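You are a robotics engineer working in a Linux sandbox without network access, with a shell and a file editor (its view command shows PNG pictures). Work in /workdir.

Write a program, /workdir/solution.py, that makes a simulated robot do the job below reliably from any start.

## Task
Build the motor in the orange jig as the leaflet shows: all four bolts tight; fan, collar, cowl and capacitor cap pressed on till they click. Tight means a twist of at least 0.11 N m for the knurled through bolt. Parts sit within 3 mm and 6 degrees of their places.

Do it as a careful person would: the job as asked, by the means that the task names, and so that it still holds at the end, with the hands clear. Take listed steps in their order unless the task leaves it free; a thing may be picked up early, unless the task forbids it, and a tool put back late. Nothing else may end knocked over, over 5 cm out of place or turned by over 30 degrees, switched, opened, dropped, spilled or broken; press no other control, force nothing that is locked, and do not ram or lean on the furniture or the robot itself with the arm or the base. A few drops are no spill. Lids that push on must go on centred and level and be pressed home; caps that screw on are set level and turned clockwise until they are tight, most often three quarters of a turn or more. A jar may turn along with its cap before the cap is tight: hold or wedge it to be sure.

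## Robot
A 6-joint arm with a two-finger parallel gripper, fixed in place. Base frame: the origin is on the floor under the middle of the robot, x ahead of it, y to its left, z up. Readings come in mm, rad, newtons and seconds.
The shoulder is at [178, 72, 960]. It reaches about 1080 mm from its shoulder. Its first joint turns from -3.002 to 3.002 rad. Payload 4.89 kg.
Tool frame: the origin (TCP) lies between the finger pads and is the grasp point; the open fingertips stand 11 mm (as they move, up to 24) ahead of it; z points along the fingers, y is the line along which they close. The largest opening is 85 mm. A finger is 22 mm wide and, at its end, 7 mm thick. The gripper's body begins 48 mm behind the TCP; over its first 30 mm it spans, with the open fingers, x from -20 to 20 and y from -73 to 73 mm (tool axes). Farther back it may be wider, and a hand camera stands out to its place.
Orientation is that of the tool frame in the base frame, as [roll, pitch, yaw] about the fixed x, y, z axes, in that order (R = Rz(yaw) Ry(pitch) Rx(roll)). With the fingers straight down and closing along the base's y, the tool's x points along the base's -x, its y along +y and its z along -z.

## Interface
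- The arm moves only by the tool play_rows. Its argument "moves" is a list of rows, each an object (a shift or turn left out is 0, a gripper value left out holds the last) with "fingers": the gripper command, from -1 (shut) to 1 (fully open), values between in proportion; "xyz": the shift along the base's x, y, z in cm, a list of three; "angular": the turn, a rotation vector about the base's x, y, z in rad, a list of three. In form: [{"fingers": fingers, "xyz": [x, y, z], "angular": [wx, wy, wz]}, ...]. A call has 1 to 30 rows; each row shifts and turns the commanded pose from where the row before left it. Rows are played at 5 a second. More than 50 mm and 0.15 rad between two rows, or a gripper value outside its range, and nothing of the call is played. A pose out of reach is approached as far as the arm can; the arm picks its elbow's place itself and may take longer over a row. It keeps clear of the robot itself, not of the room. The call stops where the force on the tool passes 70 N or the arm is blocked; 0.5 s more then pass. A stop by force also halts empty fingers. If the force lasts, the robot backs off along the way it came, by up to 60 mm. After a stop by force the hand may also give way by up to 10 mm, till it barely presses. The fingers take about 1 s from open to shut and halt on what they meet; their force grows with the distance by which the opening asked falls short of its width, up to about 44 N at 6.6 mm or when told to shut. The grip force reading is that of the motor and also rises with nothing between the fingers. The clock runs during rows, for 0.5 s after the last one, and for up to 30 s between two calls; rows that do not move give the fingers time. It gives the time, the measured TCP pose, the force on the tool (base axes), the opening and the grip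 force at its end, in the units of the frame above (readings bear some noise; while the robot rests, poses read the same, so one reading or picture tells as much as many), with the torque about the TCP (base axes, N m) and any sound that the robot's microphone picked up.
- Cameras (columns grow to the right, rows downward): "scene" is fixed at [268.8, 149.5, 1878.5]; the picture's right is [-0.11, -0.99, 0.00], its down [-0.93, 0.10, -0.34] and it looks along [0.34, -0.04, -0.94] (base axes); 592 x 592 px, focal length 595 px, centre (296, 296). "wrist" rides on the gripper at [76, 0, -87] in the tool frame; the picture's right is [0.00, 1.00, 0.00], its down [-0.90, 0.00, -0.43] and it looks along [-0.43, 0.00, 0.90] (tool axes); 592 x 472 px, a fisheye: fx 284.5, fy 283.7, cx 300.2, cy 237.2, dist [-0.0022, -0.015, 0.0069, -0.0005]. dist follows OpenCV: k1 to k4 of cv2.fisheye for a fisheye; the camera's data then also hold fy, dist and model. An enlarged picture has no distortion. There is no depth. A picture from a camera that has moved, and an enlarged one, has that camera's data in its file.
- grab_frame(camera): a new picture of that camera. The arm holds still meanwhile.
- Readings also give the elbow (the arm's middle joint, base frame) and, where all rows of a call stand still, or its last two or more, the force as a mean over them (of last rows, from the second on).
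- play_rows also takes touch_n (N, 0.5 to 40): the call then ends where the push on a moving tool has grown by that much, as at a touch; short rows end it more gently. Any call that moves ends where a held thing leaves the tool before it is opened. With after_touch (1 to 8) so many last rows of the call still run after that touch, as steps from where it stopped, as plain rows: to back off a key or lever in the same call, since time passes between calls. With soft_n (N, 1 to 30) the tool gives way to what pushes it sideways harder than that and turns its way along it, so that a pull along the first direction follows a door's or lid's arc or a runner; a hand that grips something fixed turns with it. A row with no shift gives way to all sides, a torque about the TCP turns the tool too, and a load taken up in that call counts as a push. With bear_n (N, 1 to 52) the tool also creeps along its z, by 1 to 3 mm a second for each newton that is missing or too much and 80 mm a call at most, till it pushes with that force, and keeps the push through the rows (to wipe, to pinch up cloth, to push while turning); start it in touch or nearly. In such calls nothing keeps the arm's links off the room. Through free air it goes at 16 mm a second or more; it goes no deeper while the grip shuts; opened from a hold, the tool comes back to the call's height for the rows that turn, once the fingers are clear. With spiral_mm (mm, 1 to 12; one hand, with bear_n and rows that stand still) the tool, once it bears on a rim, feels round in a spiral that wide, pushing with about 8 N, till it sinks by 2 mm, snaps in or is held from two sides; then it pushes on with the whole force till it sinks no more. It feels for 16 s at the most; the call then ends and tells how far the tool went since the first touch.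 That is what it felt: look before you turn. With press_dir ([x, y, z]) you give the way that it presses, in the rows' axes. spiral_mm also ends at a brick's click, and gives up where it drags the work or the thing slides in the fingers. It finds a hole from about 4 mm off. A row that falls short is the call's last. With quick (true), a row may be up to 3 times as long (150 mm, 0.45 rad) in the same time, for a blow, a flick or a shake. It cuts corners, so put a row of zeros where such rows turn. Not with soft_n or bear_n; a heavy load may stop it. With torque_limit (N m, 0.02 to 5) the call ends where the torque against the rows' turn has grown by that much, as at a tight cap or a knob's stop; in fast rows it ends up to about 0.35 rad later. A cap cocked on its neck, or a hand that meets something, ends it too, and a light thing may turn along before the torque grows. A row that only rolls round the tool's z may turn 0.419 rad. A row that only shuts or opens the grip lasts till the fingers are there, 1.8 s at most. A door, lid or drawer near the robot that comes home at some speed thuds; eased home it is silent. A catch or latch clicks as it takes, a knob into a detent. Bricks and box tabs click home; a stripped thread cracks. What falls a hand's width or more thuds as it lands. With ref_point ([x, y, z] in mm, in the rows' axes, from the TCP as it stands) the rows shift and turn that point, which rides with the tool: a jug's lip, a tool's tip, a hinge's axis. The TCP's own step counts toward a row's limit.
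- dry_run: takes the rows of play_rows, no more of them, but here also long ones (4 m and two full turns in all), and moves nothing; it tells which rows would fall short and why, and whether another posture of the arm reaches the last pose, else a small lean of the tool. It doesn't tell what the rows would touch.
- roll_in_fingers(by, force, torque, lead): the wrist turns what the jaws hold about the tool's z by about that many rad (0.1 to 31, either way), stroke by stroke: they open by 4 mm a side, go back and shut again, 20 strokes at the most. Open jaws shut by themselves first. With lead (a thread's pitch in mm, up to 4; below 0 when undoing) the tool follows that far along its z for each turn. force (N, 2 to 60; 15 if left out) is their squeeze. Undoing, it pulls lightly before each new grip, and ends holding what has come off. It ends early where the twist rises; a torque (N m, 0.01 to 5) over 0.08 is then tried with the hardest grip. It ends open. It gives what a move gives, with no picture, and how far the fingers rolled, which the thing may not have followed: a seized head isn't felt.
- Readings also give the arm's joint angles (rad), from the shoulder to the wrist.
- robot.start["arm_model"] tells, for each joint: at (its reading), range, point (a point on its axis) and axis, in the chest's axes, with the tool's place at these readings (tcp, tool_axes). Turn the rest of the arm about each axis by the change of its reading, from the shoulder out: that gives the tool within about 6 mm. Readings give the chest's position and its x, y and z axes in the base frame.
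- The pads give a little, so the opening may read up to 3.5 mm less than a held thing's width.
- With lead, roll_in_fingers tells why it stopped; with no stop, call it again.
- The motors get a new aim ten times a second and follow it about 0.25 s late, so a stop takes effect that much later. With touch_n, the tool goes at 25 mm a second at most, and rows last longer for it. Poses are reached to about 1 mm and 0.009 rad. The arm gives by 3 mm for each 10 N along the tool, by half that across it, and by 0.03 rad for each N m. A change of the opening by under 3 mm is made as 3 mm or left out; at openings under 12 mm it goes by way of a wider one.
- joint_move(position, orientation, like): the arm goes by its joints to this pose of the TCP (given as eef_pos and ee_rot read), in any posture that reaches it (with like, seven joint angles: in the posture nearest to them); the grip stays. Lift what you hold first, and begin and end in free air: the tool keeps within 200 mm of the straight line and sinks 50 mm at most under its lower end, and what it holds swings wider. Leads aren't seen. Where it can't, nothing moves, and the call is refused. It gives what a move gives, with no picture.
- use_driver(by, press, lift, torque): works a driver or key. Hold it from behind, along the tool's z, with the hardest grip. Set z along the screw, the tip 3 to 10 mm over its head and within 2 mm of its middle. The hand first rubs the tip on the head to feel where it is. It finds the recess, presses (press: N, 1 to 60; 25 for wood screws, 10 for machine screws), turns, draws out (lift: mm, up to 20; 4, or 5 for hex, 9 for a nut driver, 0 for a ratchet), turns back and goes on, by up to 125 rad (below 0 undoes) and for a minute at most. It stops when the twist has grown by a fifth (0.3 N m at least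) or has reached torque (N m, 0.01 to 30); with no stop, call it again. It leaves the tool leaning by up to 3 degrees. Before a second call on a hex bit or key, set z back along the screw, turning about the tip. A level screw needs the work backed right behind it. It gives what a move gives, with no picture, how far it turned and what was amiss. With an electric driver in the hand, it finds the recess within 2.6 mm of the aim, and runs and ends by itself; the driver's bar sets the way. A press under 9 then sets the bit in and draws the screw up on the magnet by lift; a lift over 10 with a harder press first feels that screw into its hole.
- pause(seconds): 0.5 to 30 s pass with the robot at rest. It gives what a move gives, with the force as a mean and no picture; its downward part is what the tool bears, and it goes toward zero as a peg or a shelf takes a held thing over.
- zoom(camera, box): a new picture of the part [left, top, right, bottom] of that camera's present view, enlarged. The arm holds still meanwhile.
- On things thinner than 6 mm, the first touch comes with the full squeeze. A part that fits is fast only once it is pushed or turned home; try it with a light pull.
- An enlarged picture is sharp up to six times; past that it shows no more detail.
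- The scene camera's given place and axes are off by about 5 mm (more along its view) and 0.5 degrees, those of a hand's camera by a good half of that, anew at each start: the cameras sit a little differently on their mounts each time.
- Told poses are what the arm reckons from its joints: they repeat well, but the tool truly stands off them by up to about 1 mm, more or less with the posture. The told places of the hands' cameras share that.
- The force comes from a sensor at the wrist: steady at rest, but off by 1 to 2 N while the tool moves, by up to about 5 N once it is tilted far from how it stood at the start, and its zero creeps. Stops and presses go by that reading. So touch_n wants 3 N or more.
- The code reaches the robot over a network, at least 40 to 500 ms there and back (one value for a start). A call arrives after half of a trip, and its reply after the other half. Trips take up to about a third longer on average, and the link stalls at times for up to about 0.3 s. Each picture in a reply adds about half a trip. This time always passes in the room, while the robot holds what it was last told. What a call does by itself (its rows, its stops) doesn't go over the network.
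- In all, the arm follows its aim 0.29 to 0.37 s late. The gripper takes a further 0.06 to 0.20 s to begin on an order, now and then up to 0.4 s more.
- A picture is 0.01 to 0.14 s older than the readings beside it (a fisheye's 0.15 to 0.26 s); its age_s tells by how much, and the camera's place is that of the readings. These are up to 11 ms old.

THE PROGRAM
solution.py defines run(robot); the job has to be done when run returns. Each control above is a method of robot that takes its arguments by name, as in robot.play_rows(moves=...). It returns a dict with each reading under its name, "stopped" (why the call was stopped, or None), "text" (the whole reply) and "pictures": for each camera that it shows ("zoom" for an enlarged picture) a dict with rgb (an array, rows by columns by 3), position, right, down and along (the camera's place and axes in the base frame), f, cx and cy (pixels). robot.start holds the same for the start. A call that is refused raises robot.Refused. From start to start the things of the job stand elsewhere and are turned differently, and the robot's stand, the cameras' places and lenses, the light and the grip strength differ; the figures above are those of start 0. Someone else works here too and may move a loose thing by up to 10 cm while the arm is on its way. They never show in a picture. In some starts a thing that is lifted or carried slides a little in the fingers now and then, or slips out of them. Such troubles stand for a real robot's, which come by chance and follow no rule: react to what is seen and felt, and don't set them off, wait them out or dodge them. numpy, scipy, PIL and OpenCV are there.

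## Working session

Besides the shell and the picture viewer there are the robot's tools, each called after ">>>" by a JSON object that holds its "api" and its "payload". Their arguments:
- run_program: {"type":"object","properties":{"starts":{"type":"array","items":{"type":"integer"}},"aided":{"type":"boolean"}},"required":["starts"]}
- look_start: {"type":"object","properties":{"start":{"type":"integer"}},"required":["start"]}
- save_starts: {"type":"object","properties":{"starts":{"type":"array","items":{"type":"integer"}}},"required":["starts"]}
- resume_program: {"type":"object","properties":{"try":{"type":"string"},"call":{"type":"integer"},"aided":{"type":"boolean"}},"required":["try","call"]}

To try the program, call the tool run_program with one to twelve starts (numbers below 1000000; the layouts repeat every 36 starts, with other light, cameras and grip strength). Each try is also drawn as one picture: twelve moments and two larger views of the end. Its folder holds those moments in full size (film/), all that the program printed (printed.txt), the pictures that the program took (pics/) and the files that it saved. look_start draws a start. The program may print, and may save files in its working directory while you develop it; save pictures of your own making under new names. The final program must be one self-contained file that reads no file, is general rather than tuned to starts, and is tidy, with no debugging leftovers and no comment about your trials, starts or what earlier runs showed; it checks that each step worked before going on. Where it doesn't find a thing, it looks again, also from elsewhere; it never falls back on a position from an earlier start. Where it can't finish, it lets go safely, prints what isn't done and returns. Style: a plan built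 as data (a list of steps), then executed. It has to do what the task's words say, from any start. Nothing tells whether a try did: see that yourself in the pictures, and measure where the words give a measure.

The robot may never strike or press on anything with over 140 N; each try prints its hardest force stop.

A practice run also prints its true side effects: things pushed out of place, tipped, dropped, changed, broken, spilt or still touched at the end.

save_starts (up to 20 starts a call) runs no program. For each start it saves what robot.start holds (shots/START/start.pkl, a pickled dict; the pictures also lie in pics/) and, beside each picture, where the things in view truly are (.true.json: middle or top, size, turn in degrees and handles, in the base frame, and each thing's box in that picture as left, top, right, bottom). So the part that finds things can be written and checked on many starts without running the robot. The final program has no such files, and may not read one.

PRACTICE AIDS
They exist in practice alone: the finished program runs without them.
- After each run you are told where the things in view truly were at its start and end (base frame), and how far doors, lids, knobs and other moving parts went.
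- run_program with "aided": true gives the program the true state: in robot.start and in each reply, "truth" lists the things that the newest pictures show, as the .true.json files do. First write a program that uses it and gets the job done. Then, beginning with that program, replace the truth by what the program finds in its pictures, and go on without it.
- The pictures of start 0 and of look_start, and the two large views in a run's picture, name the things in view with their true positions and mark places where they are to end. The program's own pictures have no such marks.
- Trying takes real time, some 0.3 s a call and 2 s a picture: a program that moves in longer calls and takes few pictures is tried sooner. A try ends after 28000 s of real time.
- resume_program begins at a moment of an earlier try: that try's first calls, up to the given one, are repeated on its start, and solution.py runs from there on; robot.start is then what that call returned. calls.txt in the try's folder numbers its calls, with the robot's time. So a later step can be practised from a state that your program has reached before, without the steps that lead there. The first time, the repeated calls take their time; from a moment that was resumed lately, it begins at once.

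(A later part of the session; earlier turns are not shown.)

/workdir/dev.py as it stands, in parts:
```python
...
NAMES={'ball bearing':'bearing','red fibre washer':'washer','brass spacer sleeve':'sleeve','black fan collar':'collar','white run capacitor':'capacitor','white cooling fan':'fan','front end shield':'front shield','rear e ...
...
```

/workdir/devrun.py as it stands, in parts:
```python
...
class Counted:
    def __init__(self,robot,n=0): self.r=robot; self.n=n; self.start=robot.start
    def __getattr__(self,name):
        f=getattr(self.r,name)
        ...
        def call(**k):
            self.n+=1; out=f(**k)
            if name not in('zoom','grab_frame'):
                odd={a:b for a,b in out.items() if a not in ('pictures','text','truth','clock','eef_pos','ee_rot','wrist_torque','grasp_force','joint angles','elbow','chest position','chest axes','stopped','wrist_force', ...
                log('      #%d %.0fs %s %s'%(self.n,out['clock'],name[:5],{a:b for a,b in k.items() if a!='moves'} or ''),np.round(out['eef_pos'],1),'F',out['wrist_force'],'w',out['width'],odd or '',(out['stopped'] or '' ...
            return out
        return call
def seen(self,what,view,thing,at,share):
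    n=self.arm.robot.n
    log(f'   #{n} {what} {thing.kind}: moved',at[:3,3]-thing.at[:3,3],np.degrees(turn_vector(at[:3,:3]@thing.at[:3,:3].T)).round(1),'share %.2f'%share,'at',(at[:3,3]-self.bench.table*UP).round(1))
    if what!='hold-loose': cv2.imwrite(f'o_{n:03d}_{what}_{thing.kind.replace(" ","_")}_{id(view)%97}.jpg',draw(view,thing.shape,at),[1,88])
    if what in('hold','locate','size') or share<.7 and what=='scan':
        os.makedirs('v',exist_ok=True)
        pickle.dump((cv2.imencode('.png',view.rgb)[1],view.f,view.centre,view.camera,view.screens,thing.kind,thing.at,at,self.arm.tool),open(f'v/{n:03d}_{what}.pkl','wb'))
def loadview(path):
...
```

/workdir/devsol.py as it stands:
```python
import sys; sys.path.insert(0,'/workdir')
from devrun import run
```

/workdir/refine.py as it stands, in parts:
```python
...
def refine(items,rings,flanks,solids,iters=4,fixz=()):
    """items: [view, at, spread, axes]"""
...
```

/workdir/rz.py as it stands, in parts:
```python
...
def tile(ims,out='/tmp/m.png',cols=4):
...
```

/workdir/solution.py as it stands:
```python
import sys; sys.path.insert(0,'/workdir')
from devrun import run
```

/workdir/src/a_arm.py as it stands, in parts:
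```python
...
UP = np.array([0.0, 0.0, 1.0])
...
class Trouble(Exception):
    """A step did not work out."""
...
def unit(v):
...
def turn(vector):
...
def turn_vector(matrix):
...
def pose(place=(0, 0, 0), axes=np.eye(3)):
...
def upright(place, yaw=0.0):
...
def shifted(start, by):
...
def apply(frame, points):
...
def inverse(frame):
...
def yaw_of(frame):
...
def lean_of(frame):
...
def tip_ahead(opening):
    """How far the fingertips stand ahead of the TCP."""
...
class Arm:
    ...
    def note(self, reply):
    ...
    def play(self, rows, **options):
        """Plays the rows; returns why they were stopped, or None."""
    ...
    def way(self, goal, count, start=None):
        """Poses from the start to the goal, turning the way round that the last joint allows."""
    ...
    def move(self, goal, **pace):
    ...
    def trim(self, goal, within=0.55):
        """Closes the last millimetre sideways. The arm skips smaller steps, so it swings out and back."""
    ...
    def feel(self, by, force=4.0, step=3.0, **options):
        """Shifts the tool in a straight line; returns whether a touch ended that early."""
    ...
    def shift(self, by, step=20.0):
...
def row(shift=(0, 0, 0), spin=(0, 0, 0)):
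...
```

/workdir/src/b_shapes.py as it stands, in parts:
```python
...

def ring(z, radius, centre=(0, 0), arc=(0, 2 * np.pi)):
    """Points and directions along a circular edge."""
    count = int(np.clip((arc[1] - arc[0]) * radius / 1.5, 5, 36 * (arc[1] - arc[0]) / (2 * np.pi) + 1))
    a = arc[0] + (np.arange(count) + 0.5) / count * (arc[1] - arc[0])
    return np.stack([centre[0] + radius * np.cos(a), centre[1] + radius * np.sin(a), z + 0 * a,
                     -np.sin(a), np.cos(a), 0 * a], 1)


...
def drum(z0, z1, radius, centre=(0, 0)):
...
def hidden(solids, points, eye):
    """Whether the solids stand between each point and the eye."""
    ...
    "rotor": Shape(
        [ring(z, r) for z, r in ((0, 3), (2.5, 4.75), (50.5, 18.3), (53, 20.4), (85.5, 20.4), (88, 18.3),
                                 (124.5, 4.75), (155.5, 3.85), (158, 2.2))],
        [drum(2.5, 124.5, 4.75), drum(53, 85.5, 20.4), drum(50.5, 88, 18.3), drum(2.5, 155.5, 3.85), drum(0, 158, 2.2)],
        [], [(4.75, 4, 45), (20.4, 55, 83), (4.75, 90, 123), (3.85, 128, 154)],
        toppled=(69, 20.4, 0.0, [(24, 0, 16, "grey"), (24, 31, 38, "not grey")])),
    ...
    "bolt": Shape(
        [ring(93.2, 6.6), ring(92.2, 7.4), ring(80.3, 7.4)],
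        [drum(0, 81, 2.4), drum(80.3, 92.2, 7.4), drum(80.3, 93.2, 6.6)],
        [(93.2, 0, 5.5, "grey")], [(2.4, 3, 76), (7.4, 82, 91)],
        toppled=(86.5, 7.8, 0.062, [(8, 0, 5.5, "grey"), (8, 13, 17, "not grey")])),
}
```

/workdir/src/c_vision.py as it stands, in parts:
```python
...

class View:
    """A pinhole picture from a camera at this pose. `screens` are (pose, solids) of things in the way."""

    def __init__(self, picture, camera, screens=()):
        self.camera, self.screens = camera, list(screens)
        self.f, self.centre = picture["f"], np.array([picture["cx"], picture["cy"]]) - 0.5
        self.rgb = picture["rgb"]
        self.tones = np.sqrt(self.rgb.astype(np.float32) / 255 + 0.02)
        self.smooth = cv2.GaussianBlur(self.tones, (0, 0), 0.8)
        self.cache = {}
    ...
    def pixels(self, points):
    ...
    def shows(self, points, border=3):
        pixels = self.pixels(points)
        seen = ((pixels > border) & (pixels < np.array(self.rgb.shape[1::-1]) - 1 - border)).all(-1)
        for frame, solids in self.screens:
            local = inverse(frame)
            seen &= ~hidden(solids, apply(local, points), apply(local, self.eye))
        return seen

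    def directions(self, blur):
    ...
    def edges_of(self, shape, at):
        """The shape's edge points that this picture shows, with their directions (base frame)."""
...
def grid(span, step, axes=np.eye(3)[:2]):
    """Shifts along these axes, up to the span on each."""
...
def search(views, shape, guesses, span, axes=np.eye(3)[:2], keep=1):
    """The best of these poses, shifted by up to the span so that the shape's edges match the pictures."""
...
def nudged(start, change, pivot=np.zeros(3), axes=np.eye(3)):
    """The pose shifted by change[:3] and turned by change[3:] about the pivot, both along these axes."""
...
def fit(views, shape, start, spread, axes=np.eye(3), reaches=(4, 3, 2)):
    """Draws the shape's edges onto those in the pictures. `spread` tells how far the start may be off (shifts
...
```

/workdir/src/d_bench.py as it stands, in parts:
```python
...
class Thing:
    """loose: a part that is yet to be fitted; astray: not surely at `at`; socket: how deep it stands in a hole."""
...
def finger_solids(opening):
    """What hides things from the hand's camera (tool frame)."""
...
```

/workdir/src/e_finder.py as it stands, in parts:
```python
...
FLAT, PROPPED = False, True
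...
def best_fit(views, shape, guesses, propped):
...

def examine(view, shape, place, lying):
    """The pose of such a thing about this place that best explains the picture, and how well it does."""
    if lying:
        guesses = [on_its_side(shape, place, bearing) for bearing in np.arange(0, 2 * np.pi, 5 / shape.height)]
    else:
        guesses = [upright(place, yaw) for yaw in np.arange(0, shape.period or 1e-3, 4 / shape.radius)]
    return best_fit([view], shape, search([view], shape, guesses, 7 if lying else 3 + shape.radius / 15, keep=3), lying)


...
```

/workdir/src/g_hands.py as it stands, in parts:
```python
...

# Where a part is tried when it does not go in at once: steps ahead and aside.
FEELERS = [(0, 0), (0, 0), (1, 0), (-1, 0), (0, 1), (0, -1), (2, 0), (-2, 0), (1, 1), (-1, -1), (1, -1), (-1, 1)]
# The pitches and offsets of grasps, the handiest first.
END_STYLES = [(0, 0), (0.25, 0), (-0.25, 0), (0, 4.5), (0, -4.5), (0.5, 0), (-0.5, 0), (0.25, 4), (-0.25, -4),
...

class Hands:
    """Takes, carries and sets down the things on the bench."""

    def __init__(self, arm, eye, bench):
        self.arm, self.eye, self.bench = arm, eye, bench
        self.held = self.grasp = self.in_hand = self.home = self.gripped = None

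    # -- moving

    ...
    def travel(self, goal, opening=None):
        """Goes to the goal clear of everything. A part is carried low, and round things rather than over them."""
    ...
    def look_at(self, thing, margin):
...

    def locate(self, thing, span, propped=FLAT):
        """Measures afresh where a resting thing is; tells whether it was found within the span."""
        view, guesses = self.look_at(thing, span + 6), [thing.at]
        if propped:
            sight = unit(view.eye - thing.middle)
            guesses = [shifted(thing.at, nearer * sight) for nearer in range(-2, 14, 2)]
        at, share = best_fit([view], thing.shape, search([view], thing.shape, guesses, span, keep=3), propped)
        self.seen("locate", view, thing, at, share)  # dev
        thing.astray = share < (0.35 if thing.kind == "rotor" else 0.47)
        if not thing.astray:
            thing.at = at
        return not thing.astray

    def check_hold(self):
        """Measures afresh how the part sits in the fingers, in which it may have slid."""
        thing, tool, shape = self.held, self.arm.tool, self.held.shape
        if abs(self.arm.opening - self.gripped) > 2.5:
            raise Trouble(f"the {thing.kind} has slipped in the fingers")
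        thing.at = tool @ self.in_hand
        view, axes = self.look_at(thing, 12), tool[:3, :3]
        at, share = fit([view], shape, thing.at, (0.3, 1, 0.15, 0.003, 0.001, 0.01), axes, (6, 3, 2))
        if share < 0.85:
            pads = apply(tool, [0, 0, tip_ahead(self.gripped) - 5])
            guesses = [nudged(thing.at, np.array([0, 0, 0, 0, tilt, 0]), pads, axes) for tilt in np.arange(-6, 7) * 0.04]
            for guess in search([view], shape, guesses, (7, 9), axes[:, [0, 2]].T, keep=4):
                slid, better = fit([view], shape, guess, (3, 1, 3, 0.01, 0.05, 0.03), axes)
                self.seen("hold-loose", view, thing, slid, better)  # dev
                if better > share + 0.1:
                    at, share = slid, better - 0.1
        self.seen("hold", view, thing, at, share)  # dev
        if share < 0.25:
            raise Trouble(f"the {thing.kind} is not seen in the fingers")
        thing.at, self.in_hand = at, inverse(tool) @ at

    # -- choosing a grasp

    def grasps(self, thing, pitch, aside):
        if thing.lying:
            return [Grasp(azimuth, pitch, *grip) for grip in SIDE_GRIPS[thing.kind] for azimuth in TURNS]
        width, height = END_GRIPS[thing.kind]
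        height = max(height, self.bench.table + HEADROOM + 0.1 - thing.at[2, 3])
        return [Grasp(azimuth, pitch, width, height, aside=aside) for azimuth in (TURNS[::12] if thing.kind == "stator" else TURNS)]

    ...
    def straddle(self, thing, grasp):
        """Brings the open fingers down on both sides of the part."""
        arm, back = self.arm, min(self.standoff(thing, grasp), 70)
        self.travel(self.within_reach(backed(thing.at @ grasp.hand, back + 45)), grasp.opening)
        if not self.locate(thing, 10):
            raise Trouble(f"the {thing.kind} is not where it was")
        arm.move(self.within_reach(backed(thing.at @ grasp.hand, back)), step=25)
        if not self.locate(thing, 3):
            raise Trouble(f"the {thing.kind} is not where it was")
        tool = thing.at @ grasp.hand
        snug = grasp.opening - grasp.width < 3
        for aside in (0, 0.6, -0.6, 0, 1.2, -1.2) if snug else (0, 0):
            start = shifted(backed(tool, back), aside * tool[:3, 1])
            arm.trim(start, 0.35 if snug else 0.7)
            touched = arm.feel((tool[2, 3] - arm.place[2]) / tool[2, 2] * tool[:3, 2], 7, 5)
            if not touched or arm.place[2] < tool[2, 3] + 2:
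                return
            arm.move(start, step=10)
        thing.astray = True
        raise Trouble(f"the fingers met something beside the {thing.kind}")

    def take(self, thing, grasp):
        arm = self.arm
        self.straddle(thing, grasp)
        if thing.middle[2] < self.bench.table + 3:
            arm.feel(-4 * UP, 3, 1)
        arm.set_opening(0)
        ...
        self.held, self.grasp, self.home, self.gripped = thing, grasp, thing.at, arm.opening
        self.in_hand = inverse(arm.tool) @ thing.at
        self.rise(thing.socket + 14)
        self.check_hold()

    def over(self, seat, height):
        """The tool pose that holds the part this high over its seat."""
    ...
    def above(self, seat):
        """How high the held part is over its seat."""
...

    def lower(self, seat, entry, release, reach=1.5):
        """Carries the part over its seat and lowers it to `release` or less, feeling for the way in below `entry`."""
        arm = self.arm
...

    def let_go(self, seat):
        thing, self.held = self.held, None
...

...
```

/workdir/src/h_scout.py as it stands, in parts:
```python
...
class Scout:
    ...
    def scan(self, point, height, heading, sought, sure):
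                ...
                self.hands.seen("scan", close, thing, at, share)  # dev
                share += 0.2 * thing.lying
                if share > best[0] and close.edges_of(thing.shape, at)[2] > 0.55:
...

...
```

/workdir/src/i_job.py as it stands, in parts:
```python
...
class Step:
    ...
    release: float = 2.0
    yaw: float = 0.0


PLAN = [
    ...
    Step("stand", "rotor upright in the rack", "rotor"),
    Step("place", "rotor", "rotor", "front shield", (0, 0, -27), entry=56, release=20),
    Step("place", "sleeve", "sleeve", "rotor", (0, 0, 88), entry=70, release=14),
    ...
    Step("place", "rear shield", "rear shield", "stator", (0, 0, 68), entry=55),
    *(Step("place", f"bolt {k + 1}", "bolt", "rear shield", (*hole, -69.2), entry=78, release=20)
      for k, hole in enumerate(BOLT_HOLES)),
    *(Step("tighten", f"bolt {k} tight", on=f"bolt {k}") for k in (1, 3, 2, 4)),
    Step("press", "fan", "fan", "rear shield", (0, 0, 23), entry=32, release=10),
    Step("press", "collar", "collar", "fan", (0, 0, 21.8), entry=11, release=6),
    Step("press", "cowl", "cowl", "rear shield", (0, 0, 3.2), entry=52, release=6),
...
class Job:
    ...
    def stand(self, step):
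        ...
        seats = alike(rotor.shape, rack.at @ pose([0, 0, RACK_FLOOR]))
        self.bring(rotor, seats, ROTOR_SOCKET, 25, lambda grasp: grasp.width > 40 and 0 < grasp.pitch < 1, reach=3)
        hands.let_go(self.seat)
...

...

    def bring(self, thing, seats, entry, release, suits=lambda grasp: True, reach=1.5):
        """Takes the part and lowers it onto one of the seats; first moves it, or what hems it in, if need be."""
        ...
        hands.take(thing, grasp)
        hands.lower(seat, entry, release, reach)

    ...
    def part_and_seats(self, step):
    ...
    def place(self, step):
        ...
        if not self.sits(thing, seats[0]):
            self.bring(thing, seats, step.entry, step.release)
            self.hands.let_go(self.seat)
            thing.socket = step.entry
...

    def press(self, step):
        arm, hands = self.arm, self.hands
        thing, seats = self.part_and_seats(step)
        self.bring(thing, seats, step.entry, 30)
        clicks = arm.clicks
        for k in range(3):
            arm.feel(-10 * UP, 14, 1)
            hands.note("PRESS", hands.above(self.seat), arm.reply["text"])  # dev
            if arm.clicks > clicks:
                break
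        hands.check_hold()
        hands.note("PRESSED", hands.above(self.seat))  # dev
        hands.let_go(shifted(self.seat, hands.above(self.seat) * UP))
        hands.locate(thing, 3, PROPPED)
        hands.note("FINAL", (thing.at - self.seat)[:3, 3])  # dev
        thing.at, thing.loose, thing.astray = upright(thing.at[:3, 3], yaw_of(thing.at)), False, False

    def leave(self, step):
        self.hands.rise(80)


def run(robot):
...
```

View /tmp/m.png

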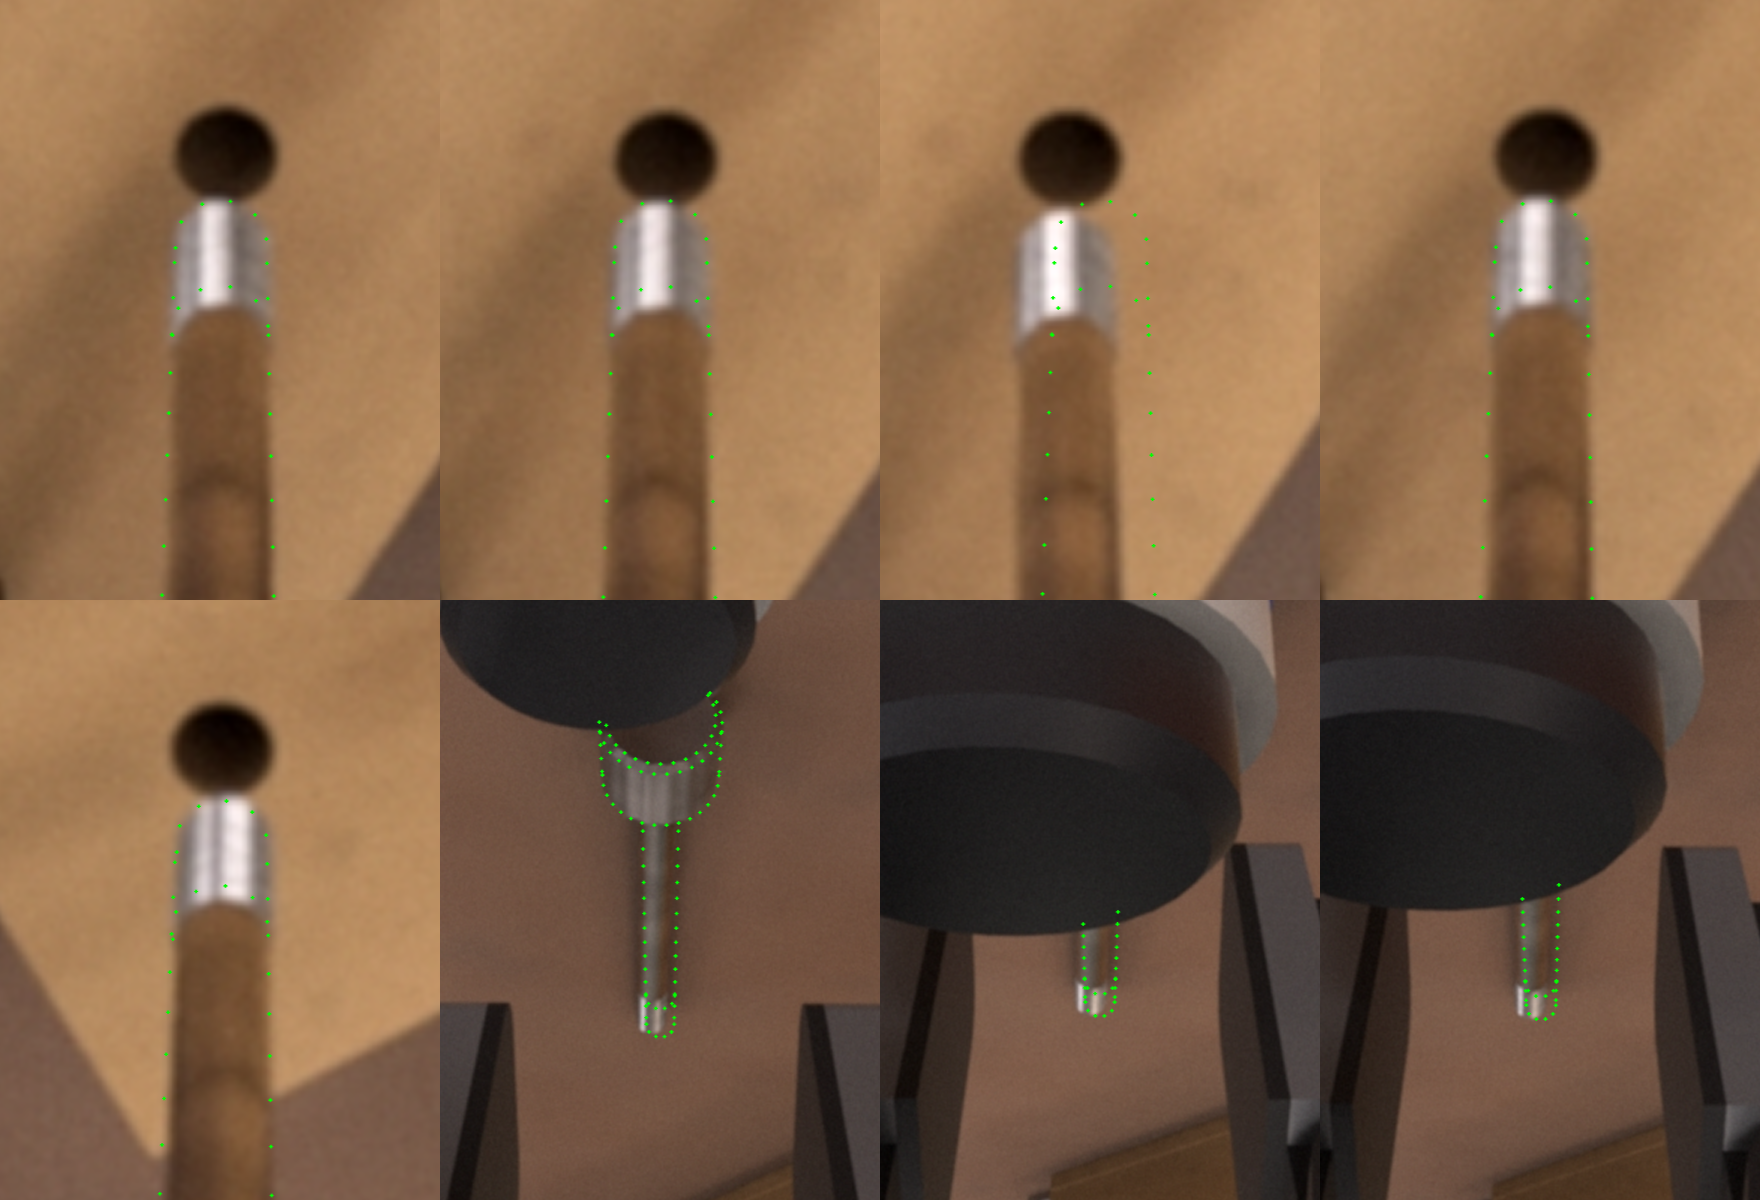

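```bash
cd /workdir && python3 - <<'E'
import re
def sub(f,a,b,c=1):
    s=open(f).read(); assert s.count(a)>=1,(f,a); open(f,'w').write(s.replace(a,b,c))
f='src/b_shapes.py'
sub(f,'''        [ring(z, r) for z, r in ((0, 3), (2.5, 4.75), (50.5, 18.3), (53, 20.4), (85.5, 20.4), (88, 18.3),
                                 (124.5, 4.75), (155.5, 3.85), (158, 2.2))],
        [drum(2.5, 124.5, 4.75), drum(53, 85.5, 20.4), drum(50.5, 88, 18.3), drum(2.5, 155.5, 3.85), drum(0, 158, 2.2)],
        [], [(4.75, 4, 45), (20.4, 55, 83), (4.75, 90, 123), (3.85, 128, 154)],''',
'''        [ring(z, r) for z, r in ((1.2, 3.7), (2.7, 4.7), (51, 17.3), (54, 20.3), (84.9, 20.4), (88, 17.4), (88, 4.7),
                                 (125.7, 4.6), (155.6, 3.95), (157.7, 2.65))],
        [drum(2.7, 125.7, 4.7), drum(54, 84.9, 20.3), drum(51, 88, 17.3), drum(1.2, 155.6, 3.8), drum(0, 157.7, 2.6)],
        [], [(4.75, 4, 48), (20.3, 55, 84), (4.7, 90, 123), (3.85, 128, 154)],''')
sub(f,'''[ring(93.2, 6.6), ring(92.2, 7.4), ring(80.3, 7.4)],''','''[ring(93.2, 6.6), ring(92.2, 7.4), ring(80.3, 7.4), *[ring(14.5, 2.4), ring(0, 2.4)] * 2],''')
f='src/e_finder.py'
sub(f,'''def examine(view, shape, place, lying):''','''def examine(view, shape, place, lying, propped=FLAT):''')
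sub(f,'''keep=3), lying)''','''keep=3), propped)''')
f='src/h_scout.py'
sub(f,'''examine(view, shape, place, lying)''','''examine(view, shape, place, lying, kind == "rotor")''')
sub(f,"share += 0.2 * thing.lying","share += 0.12 * thing.lying")
f='src/g_hands.py'
s=open(f).read()
a=s.index('    def locate(self'); b=s.index('    # -- choosing a grasp')
s=s[:a]+'''    def locate(self, thing, span, propped=FLAT):
        """Measures afresh where a resting thing is; tells whether it was found within the span."""
        view, shape = self.look_at(thing, span + 6), thing.shape
        at, share = best_fit([view], shape, search([view], shape, [thing.at], span), FLAT)
        if propped and share < 0.8:
            raised = search([view], shape, [shifted(thing.at, z * UP) for z in range(-2, 16, 2)], span, keep=3)
            other, better = best_fit([view], shape, raised, PROPPED)
            if better > share + 0.1:
                at, share = other, better
        self.seen("locate", view, thing, at, share)  # dev
        thing.astray = share < (0.4 if shape.height > 90 else 0.47)
        if not thing.astray:
            thing.at = at
        return not thing.astray

    def in_sight(self, thing):
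        """Whether most of the thing can be seen from where the camera is."""
        eye, points = (self.arm.tool @ self.eye.mount)[:3, 3], thing.shape.edges[:, :3]
        screens = [(self.arm.tool, finger_solids(self.arm.opening)), *self.bench.screens(thing)]
        return screened(screens, apply(thing.at, points), eye).mean() < 0.4

    def check_hold(self):
        """Measures afresh how the part sits in the fingers: it may have slid down in them, or turned between them."""
        thing, tool, shape = self.held, self.arm.tool, self.held.shape
        if abs(self.arm.opening - self.gripped) > 2.5:
            raise Trouble(f"the {thing.kind} has slipped in the fingers")
        earlier, thing.at = thing.at, tool @ self.in_hand
        view, axes = self.look_at(thing, 12), tool[:3, :3]
        at, share = fit([view], shape, thing.at, (0.3, 0.6, 0.15, 0.003, 0.002, 0.01), axes, (5, 3, 2))
        if share < 0.8:
            pads, best = apply(tool, [0, 0, tip_ahead(self.gripped) - 5]), share + 0.1
            lever = np.linalg.norm(apply(at, shape.edges[:, :3]) - pads, axis=1).max()
            tilts = np.linspace(-0.2, 0.2, 2 * int(0.13 * lever) + 3)
            guesses = [nudged(at, np.array([0, 0, 0, 0, tilt, 0]), pads, axes) for tilt in tilts]
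            plumb = unit(UP + thing.at[:3, :3] @ earlier[2, :3])
            for guess in search([view], shape, guesses, 10, plumb[None], keep=4):
                slid, better = fit([view], shape, guess, (0.4, 0.6, 0.6, 0.004, 0.01, 0.01), axes)
                self.seen("hold-loose", view, thing, slid, better)  # dev
                if better - 0.5 * lean_of(inverse(thing.at) @ slid) > best:
                    at, share, best = slid, better, better
        self.seen("hold", view, thing, at, share)  # dev
        if share < 0.25:
            raise Trouble(f"the {thing.kind} is not seen in the fingers")
        thing.at, self.in_hand = at, inverse(tool) @ at
        return view

    def drift(self, view, mark):
        """The shift by which a fixed thing seems off its place in this picture, from the arm's present posture."""
        view.screens = view.screens[:1] + self.bench.screens(mark)
        at, share = fit([view], mark.shape, mark.at, (1, 1, 0.2, 0.002, 0.002, 0.005), reaches=(6, 3, 2))
        self.seen("mark", view, mark, at, share)  # dev
        return at @ inverse(mark.at) if share > 0.5 else np.eye(4)

'''+s[b:]
s=s.replace('''        if not self.locate(thing, 3):
            raise Trouble(f"the {thing.kind} is not where it was")
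        tool''','''        if self.in_sight(thing) and not self.locate(thing, 3):
            raise Trouble(f"the {thing.kind} is not where it was")
        tool''')
s=s.replace('''        self.in_hand = inverse(arm.tool) @ thing.at
''','''        miss = inverse(arm.tool) @ thing.at @ grasp.hand
        self.in_hand = pose(miss[:3, 3] * [1, 0, 1], turn(turn_vector(miss[:3, :3]) * [0, 1, 0])) @ inverse(grasp.hand)
''')
a=s.index('    def lower(self'); b=s.index('    def let_go')
s=s[:a]+'''    def lower(self, seat, entry, release, mark=None):
        """Carries the part over its seat and lowers it to `release` or less, feeling for the way in below `entry`.
        `mark` is a thing that the seat belongs to and that is to be seen from there."""
        arm, misses = self.arm, []
        self.travel(self.over(seat, entry + 14))
        view = self.check_hold()
        if mark:
            seat = self.drift(view, mark) @ seat
        for attempt in range(14):
            start = shifted(self.over(seat, entry + 6), likeliest(misses))
            arm.move(start, step=12)
            arm.trim(start)
            arm.feel(-(entry + 8.5) * UP, 8 if self.grasp.width > 39 else 6, 3)
            self.note("lowered", self.above(seat), (arm.tool @ self.in_hand - seat)[:2, 3], arm.force)  # dev
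            if self.above(seat) > release and attempt % 3 == 0:
                self.check_hold()
            if self.above(seat) <= release:
                return
            misses.append((arm.tool @ self.in_hand - seat)[:3, 3] * [1, 1, 0])
            arm.shift((entry + 6 - self.above(seat)) * UP, 10)
        raise Trouble(f"the {self.held.kind} does not go in")

'''+s[b:]
a=s.index('# Where a part is tried'); b=s.index('# The pitches and offsets')
s=s[:a]+s[b:]
s=s.replace('''class Hands:''','''def likeliest(misses):
    """Where to try for a hole next, after these places were tried in vain."""
    aims = grid(4, 0.33)
    odds = np.exp(-np.linalg.norm(aims, axis=1))
    for miss in misses:
        odds *= 1 - 0.9 * np.exp(-(np.linalg.norm(aims - miss, axis=1) / 1.2) ** 2)
    return aims[odds.argmax()]


class Hands:''')
open(f,'w').write(s)
f='src/c_vision.py'
sub(f,'''        for frame, solids in self.screens:
            local = inverse(frame)
            seen &= ~hidden(solids, apply(local, points), apply(local, self.eye))
        return seen
''','''        return seen & ~screened(self.screens, points, self.eye)
''')
sub(f,'''class View:''','''def screened(screens, points, eye):
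    """Whether any of the screens, each a pose and its solids, stands between each point and the eye."""
    blocked = np.zeros(len(points), bool)
    for frame, solids in screens:
        blocked |= hidden(solids, apply(inverse(frame), points), apply(inverse(frame), eye))
    return blocked


class View:''')
sub(f,'''`screens` are (pose, solids) of things in the way.''','''`screens` are the things that may be in the way.''')
f='src/i_job.py'
sub(f,'''0 < grasp.pitch < 1, reach=3)''','''0 < grasp.pitch < 1, rack)''')
sub(f,'''suits=lambda grasp: True, reach=1.5):''','''suits=lambda grasp: True, mark=None):''')
sub(f,'''hands.lower(seat, entry, release, reach)''','''hands.lower(seat, entry, release, mark)''')
sub(f,'''            self.bring(thing, seats, step.entry, step.release)
''','''            self.bring(thing, seats, step.entry, step.release, mark=self.parts.get(step.mark))
''')
sub(f,'''    yaw: float = 0.0
''','''    yaw: float = 0.0
    mark: str = ""
''')
sub(f,'''entry=56, release=20)''','''entry=56, release=20, mark="stator")''')
sub(f,'''entry=78, release=20)''','''entry=78, release=20, mark="rear shield")''')
sub(f,'''entry=32, release=10)''','''entry=32, release=10, mark="rear shield")''')
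sub(f,'''entry=11, release=6)''','''entry=11, release=6, mark="rear shield")''')
s=open(f).read()
a=s.index('    def press(self'); b=s.index('    def leave')
s=s[:a]+'''    def press(self, step):
        arm, hands = self.arm, self.hands
        thing, seats = self.part_and_seats(step)
        clicks = arm.clicks
        self.bring(thing, seats, step.entry, step.entry - 1.5 if thing.kind != "cap" else 20, mark=self.parts.get(step.mark))
        hands.note("TEXT", arm.reply["text"])  # dev
        for force in (10, 16, 22, 30, 38, 46, 52):
            if arm.clicks > clicks:
                break
            arm.play([row()] * 5, bear_n=force, press_dir=[0, 0, -1])
            hands.note("PRESS", force, hands.above(self.seat), arm.reply["text"])  # dev
        arm.play([row()] * 5, bear_n=2, press_dir=[0, 0, -1])
        hands.note("EASED", hands.above(self.seat), arm.reply["text"])  # dev
        hands.check_hold()
        hands.note("PRESSED", hands.above(self.seat))  # dev
        hands.let_go(shifted(self.seat, hands.above(self.seat) * UP))
        hands.locate(thing, 3, PROPPED)
        hands.note("FINAL", (thing.at - self.seat)[:3, 3])  # dev
        thing.at, thing.loose, thing.astray = upright(thing.at[:3, 3], yaw_of(thing.at)), False, False

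'''+s[b:]
open(f,'w').write(s)
f='devrun.py'
sub(f,'''            self.n+=1; out=f(**k)
''','''            self.n+=1; out=f(**k)
            if out.get('truth'): self.truth=out['truth']
''')
sub(f,'''self.start=robot.start
''','''self.start=robot.start; self.truth=[]
''')
sub(f,'''(at[:3,3]-self.bench.table*UP).round(1))
''','''(at[:3,3]-self.bench.table*UP).round(1),true_error(self.arm.robot.truth,thing,at) if what!='hold-loose' else '')
''')
sub(f,'''def seen(self''','''def true_error(truth,thing,at):
    mid=apply(at,[11.5*(thing.kind=='stator'),0,thing.shape.height/2])
    c=[t for t in truth if NAMES.get(t['name'])==thing.kind]
    if not c: return ''
    t=min(c,key=lambda t:np.linalg.norm(mid-t['centre']))
    return 'ERR %s tilt %s'%((mid-t['centre']).round(1),t.get('tilt'))
def seen(self''')
sub(f,"what in('hold','locate','size')","what in('hold','locate','size','mark')")
E
cat > /tmp/t.py <<'E'
import sys; sys.path.insert(0,'/workdir')
from rz import *
import re
R='runs/026_start3/v/'
class A: pass
Hands.seen=lambda self,what,view,thing,at,share: print('    ' if what!='hold' else '',what,thing.kind,(at-thing.at)[:3,3].round(1),np.degrees(turn_vector(at[:3,:3]@thing.at[:3,:3].T)).round(1),round(share,2)) if what=='hold' or share>0.5 else None
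for n,sl in [(163,0),(165,0),(258,0),(355,0),(544,0),(590,0),(744,0),(785,0),(163,3),(165,3),(355,3),(544,3),(590,2),(785,5),(529,3),(513,2),(498,3),(143,4)]:
    v,kind,a0,a,t=loadview(R+'%03d_hold.pkl'%n)
    arm=A(); arm.tool=t; arm.opening=15
    h=Hands(arm,None,None); h.held=Thing(kind,shifted(a0,sl*UP)); h.gripped=15; h.in_hand=inverse(t)@h.held.at; h.look_at=lambda *a:v
    t0=time.time(); print(n,sl); h.check_hold(); 
E
python3 /tmp/t.py
```

```text
163 0
     hold-loose rotor [-0.4 -0.6 -0.4] [ 0.4  0.4 -0.4] 0.69
     hold-loose rotor [-0.4 -0.7 -0.2] [ 0.3  0.  -0.4] 0.71
     hold-loose rotor [-0.2 -0.7 -0.2] [ 0.1 -0.6 -0.4] 0.69
     hold-loose rotor [-0.4 -0.7 -0.7] [ 0.7  1.5 -0.4] 0.56
 hold rotor [-0.4 -0.7 -0.1] [ 0.2 -0.1 -0.4] 0.7
165 0
     hold-loose rotor [0.3 0.3 0.1] [ 0.5 -0.  -0.3] 0.65
 hold rotor [0.  0.1 0.1] [ 0.3  0.2 -0.2] 0.64
258 0
     hold-loose rotor [0.9 0.5 0.2] [ 0.7 -0.7 -0.2] 0.57
     hold-loose rotor [0.6 0.3 0.1] [ 0.5 -0.3 -0.2] 0.61
 hold rotor [ 0.1 -0.   0. ] [ 0.2  0.1 -0.2] 0.6
355 0
     hold-loose rotor [ 0.6 -0.   0.3] [ 0.1 -0.4  0. ] 0.75
     hold-loose rotor [ 0.7  0.1 -0. ] [ 0.1 -0.4  0. ] 0.75
     hold-loose rotor [ 0.8  0.1 -0.2] [ 0.1 -0.4 -0. ] 0.77
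     hold-loose rotor [-1.7 -1.1  1.9] [-0.4  0.7 -0. ] 0.56
 hold rotor [ 0.3 -0.1 -0.1] [-0.  -0.1  0. ] 0.74
544 0
     hold-loose bolt [ 1.7 -0.5 -0.3] [-0.3 -0.8 -0. ] 0.65
     hold-loose bolt [ 0.1  0.1 -0.4] [ 0.1  0.2 -0. ] 0.68
     hold-loose bolt [ 5.9 -1.5 -0.3] [-1.  -3.6 -0. ] 0.63
 hold bolt [ 0.   0.1 -0. ] [ 0.   0.1 -0. ] 0.66
590 0
     hold-loose bolt [ 1.6 -0.4 -0.3] [-0.  -0.8 -0. ] 0.73
     hold-loose bolt [ 0.3 -0.  -0.4] [ 0.2  0.1 -0. ] 0.68
     hold-loose bolt [ 7.1 -1.9 -0.1] [-1.  -4.4 -0. ] 0.59
 hold bolt [ 1.6 -0.4 -0.3] [-0.  -0.8 -0. ] 0.73
744 0
     hold-loose bolt [-4.7  1.5  0.1] [ 0.8  2.9 -0. ] 0.58
     hold-loose bolt [ 1.9 -0.4 -0.3] [-0.3 -1.  -0. ] 0.69
     hold-loose bolt [ 0.   0.2 -0.3] [ 0.   0.1 -0. ] 0.67
     hold-loose bolt [ 7.4 -1.9  0.1] [-1.3 -4.8 -0. ] 0.6
 hold bolt [-0.   0.2 -0. ] [-0.  0. -0.] 0.67
785 0
     hold-loose bolt [-0.2  0.1 -0.3] [ 0.1  0.1 -0. ] 0.75
     hold-loose bolt [ 1.2  0.4 -0.4] [ 0.3 -0.7 -0. ] 0.76
     hold-loose bolt [-5.  -1.3 -0.2] [-0.8  3.  -0. ] 0.56
     hold-loose bolt [6.9 2.  0.4] [ 1.4 -4.7  0. ] 0.62
 hold bolt [-0.2  0.1 -0.1] [ 0.1  0.  -0. ] 0.72
163 3
     hold-loose rotor [-0.4 -0.7 -3.2] [ 0.3 -0.  -0.4] 0.69
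     hold-loose rotor [-0.2 -0.7 -3.2] [ 0.1 -0.5 -0.4] 0.69
     hold-loose rotor [-0.4 -0.7 -3.4] [ 0.4  0.5 -0.4] 0.66
     hold-loose rotor [-0.1 -0.8 -3.3] [-0.2 -1.1 -0.3] 0.65
 hold rotor [-0.2 -0.7 -3.2] [ 0.1 -0.5 -0.4] 0.69
165 3
     hold-loose rotor [ 0.8  0.4 -2.8] [ 0.8 -0.6 -0.2] 0.59
     hold-loose rotor [ 0.3  0.3 -2.9] [ 0.6 -0.1 -0.3] 0.64
 hold rotor [ 0.3  0.3 -2.9] [ 0.6 -0.1 -0.3] 0.64
355 3
     hold-loose rotor [ 0.7  0.1 -2.4] [ 0.2 -0.5 -0. ] 0.75
     hold-loose rotor [ 0.8  0.1 -2.5] [ 0.2 -0.6 -0. ] 0.75
     hold-loose rotor [-1.4 -0.8 -0.8] [-0.2  0.5 -0. ] 0.52
     hold-loose rotor [ 0.9  0.2 -3. ] [ 0.1 -0.5 -0. ] 0.77
 hold rotor [ 0.9  0.2 -3. ] [ 0.1 -0.5 -0. ] 0.77
544 3
     hold-loose bolt [ 0.9 -0.3 -2.4] [-0.2 -0.7 -0. ] 0.59
     hold-loose bolt [ 7.3 -1.8 -1.9] [-1.3 -5.2 -0. ] 0.57
 hold bolt [ 0.9 -0.3 -2.4] [-0.2 -0.7 -0. ] 0.59
590 2
     hold-loose bolt [-0.   0.1 -1.5] [ 0.2 -0.1 -0. ] 0.61
     hold-loose bolt [-4.7  1.5 -1.3] [ 1.   2.7 -0.1] 0.54
     hold-loose bolt [ 5.6 -1.5 -1.2] [-0.9 -4.  -0. ] 0.53
 hold bolt [-0.   0.1 -1.5] [ 0.2 -0.1 -0. ] 0.61
785 5
     hold-loose bolt [-0.   0.2 -5.4] [0.1 0.  0. ] 0.74
     hold-loose bolt [ 1.1  0.4 -5.4] [ 0.3 -0.7  0. ] 0.72
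     hold-loose bolt [-4.9 -1.3 -5.5] [-1.   3.4  0. ] 0.55
     hold-loose bolt [-4.8 -1.2 -5.7] [-0.8  3.1  0. ] 0.57
 hold bolt [-0.   0.2 -5.4] [0.1 0.  0. ] 0.74
529 3
     hold-loose rear shield [ 0.3 -0.  -2.7] [-0.2  0.  -0. ] 0.69
     hold-loose rear shield [ 0.3  0.1 -2.9] [ 0.2 -0.  -0.1] 0.64
     hold-loose rear shield [ 0.3 -0.2 -2.6] [-0.5  0.1  0. ] 0.7
 hold rear shield [ 0.3 -0.2 -2.6] [-0.5  0.1  0. ] 0.7
513 2
     hold-loose washer [ 0.2  0.3 -2.1] [ 0.2 -0.2  0. ] 0.66
 hold washer [ 0.2  0.3 -2.1] [ 0.2 -0.2  0. ] 0.66
498 3
     hold-loose bearing [ 0.1 -0.4 -2.8] [ 0.  0. -0.] 0.69
 hold bearing [ 0.1 -0.4 -2.8] [ 0.  0. -0.] 0.69
143 4
     hold-loose stator [-0.1 -0.3 -4. ] [ 0.2  0.1 -0. ] 0.83
     hold-loose stator [-0.1 -0.4 -3.9] [ 0.1  0.  -0. ] 0.79
     hold-loose stator [-0.1 -0.4 -3.8] [ 0.  -0.  -0.1] 0.81
 hold stator [-0.1 -0.3 -4. ] [ 0.2  0.1 -0. ] 0.83
```

```bash
cd /workdir && cat > /tmp/t.py <<'E'
import sys; sys.path.insert(0,'/workdir')
from refine import *
R='runs/026_start3/v/'
def L(n): return loadview(glob.glob(R+'%03d_*.pkl'%n)[0])
items=[]
for n0,ns in ((544,(544,546,549,553,560)),(590,(590,592,598,606)),(744,(744,746,749)),(785,(785,787,790))):
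    v,_,a0,a,t0=L(n0)
    for n in ns:
        v,_,_,_,t=L(n); items.append([v,t@inverse(t0)@a0,(0.3,1,0.1,.005,.001,.001),t[:3,:3]])
for n in (538,540,582,584,738,740,778,780,580,736,776):
    v,_,a0,a,t=L(n); items.append([v,upright(np.r_[apply(a,[0,0,90])[:2],a0[2,3]]),(1,1,.1,.003,.003,1e-4),np.eye(3)])
rings=[(0,2.3),(14.5,2.4),(80.3,7.4),(92.2,7.4),(93.2,6.6)]
fl=[(2.4,2,13),(2.4,16,76),(7.4,82,91)]
sol=lambda r:[drum(r[0][0],81,2.3),drum(r[2][0],r[3][0],r[3][1]),drum(r[2][0],r[4][0],r[4][1])]
P=refine(items,rings,fl,sol,5)
for it,p in zip(items,P): print((p-it[1])[:3,3].round(1),end=' ')
ims=[]
for k in (1,5,6,12):
    v=items[k][0]; a0=P[k]; im=v.rgb[:,:,::-1].copy()
    c=v.pixels(apply(a0,[0,0,58])); k=3.2
    M=np.array([[k,0,220-k*c[0]],[0,k,450-k*c[1]]]); im=cv2.warpAffine(im,M,(440,1000),flags=cv2.INTER_CUBIC)
    for q in v.pixels(v.edges_of(SHAPES['bolt'],a0)[0])@M[:,:2].T+M[:,2]: cv2.circle(im,(int(q[0]*16),int(q[1]*16)),20,(0,255,0),-1,cv2.LINE_AA,4)
    ims.append(im)
tile(ims)
E
python3 /tmp/t.py
```

```text
share [0.56 0.5  0.44 0.42 0.51 0.66 0.61 0.61 0.53 0.57 0.5  0.57 0.69 0.48 0.52 0.78 0.63 0.76 0.66 0.75 0.62 0.68 0.66 0.64 0.68 0.7 ] 0.605
share [0.85 0.79 0.77 0.75 0.72 0.88 0.76 0.68 0.71 0.84 0.71 0.75 0.84 0.83 0.74 0.78 0.79 0.85 0.81 0.82 0.83 0.79 0.83 0.68 0.69 0.75] 0.778
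share [0.86 0.81 0.75 0.74 0.7  0.87 0.71 0.69 0.69 0.82 0.73 0.71 0.84 0.85 0.73 0.75 0.74 0.82 0.83 0.82 0.83 0.78 0.76 0.62 0.73 0.69] 0.765
share [0.89 0.81 0.76 0.75 0.72 0.86 0.7  0.68 0.69 0.82 0.75 0.73 0.85 0.89 0.75 0.74 0.76 0.82 0.84 0.84 0.83 0.79 0.76 0.62 0.73 0.73] 0.773
share [0.86 0.82 0.77 0.76 0.74 0.84 0.71 0.67 0.68 0.81 0.74 0.75 0.82 0.87 0.74 0.78 0.77 0.85 0.81 0.82 0.84 0.79 0.75 0.59 0.7  0.74] 0.77
(-0.1,2.54) 0.57/105 | (14.2,2.39) 0.67/93 | (80.8,7.37) 0.77/338 | (92.1,7.32) 0.66/654 | (93.1,6.57) 0.77/685 | fl 2.45 0.82/120 | fl 2.23 0.87/556 | fl 7.45 0.97/88
[0.1 0.1 0. ] [-0.   0.2 -0. ] [0.  0.1 0. ] [-0.   0.2  0. ] [0.1 0.2 0. ] [0.2 0.  0. ] [ 0.1  0.1 -0. ] [0.1 0.1 0. ] [0.1 0.1 0. ] [ 0.   0.1 -0. ] [-0.1  0.1 -0. ] [-0.  0.  0.] [-0.2  0.1 -0. ] [-0.3  0.1 -0. ] [-0.2  0.  -0. ] [-0. -0.  0.] [-0.1  0.1 -0. ] [-0.   0.1  0. ] [-0.   0.1 -0. ] [-0.   0.1  0. ] [-0.1  0.   0. ] [-0.1  0.   0. ] [-0.2 -0.1  0. ] [ 0.1 -0.   0. ] [-0.1 -0.2  0. ] [-0. -0.  0.] 
```

View /tmp/m.png

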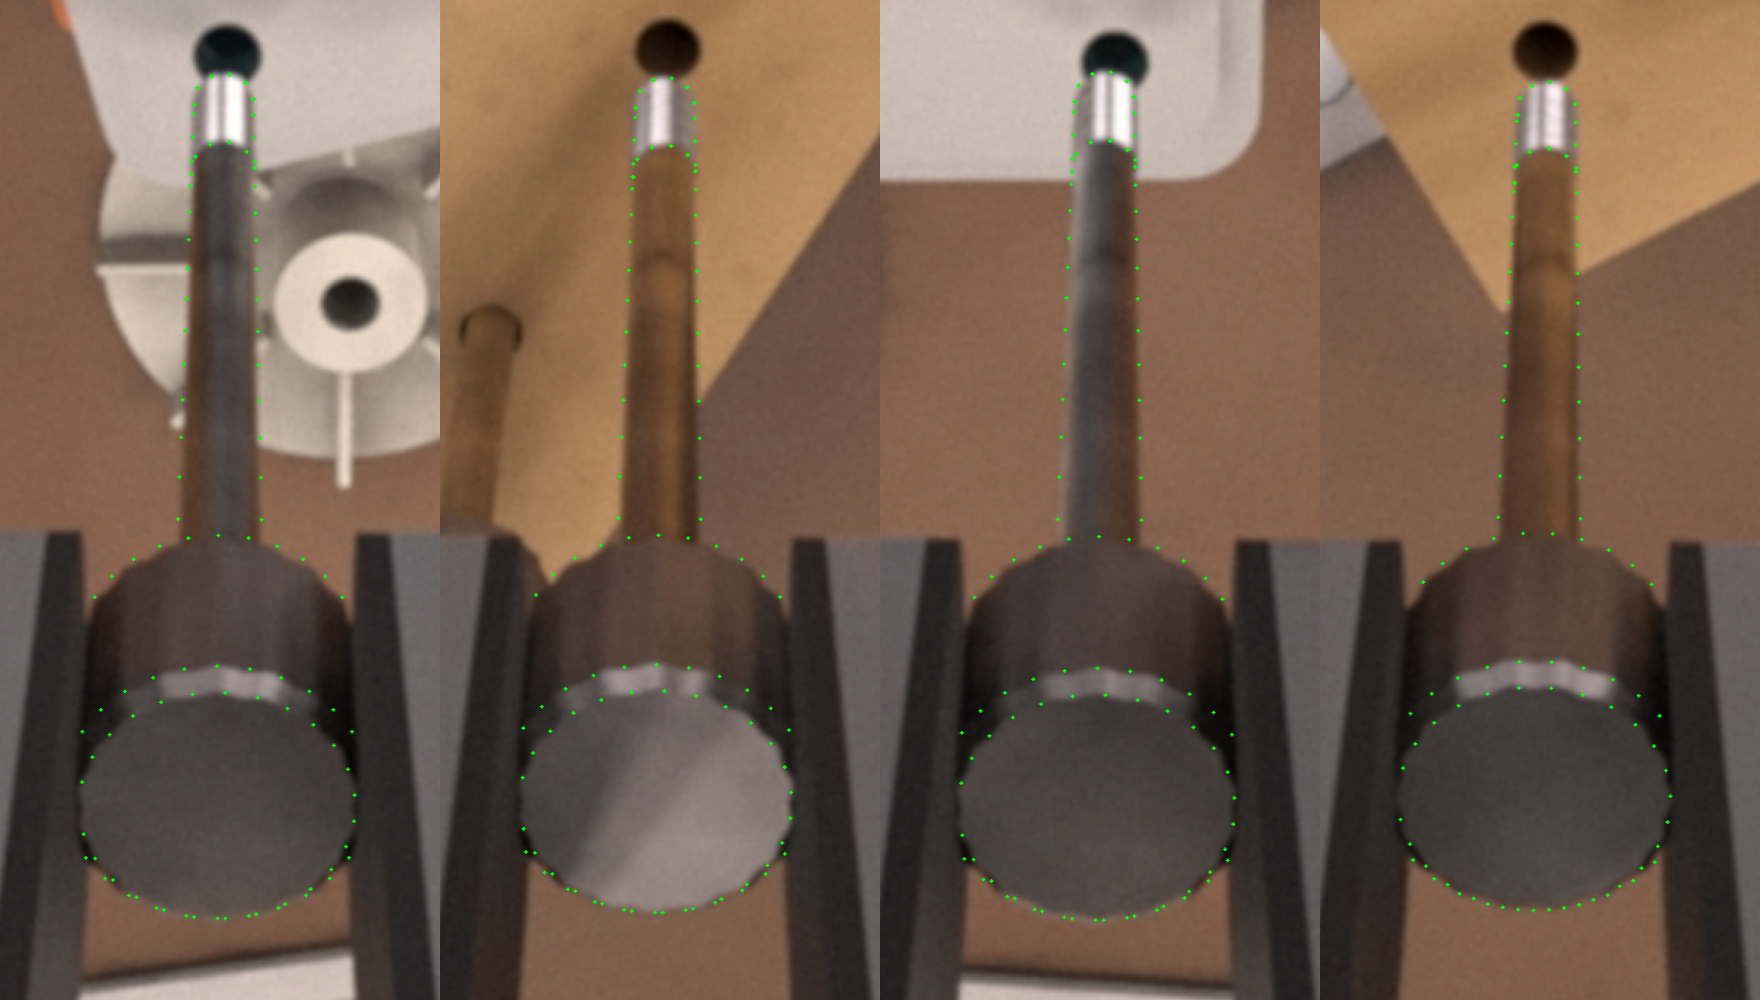

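```bash
cd /workdir && cat > ed.py <<'E'
def sub(f,a,b,c=1):
    f=f if '/' in f or '.' in f else __import__('glob').glob('/workdir/src/'+f+'_*.py')[0]
    s=open(f).read(); assert s.count(a)>=1,(f,a); open(f,'w').write(s.replace(a,b,c))
def between(f,a,b,new):
    f=f if '/' in f or '.' in f else __import__('glob').glob('/workdir/src/'+f+'_*.py')[0]
    s=open(f).read(); i=s.index(a); j=s.index(b,i) if b else len(s); open(f,'w').write(s[:i]+new+s[j:])
E
python3 - <<'E'
from ed import *
sub('b','''def ring(z, radius, centre=(0, 0), arc=(0, 2 * np.pi)):''','''def ring(z, radius, centre=(0, 0), arc=(0, 2 * np.pi), least=5):''')
sub('b','radius / 1.5, 5, 36','radius / 1.5, least, 36')
between('b','''        [ring(93.2, 6.6)''','''        toppled=(86.5''','''        [ring(93.1, 6.57), ring(92.1, 7.32), ring(80.8, 7.37), ring(14.2, 2.4, least=36), ring(0, 2.45, least=36)],
        [drum(0, 81, 2.3), drum(80.8, 92.1, 7.35), drum(80.8, 93.1, 6.55)],
        [(93.1, 0, 5.5, "grey")], [(2.45, 2, 13), (2.23, 16, 76), (7.45, 82, 91)],
''')
sub('g','best = apply(tool, [0, 0, tip_ahead(self.gripped) - 5]), share + 0.1','best = apply(tool, [0, 0, tip_ahead(self.gripped) - 5]), share + 0.12')
E
cp devsol.py solution.py; python3 -c "import devrun"
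```

```text
(no output)
```

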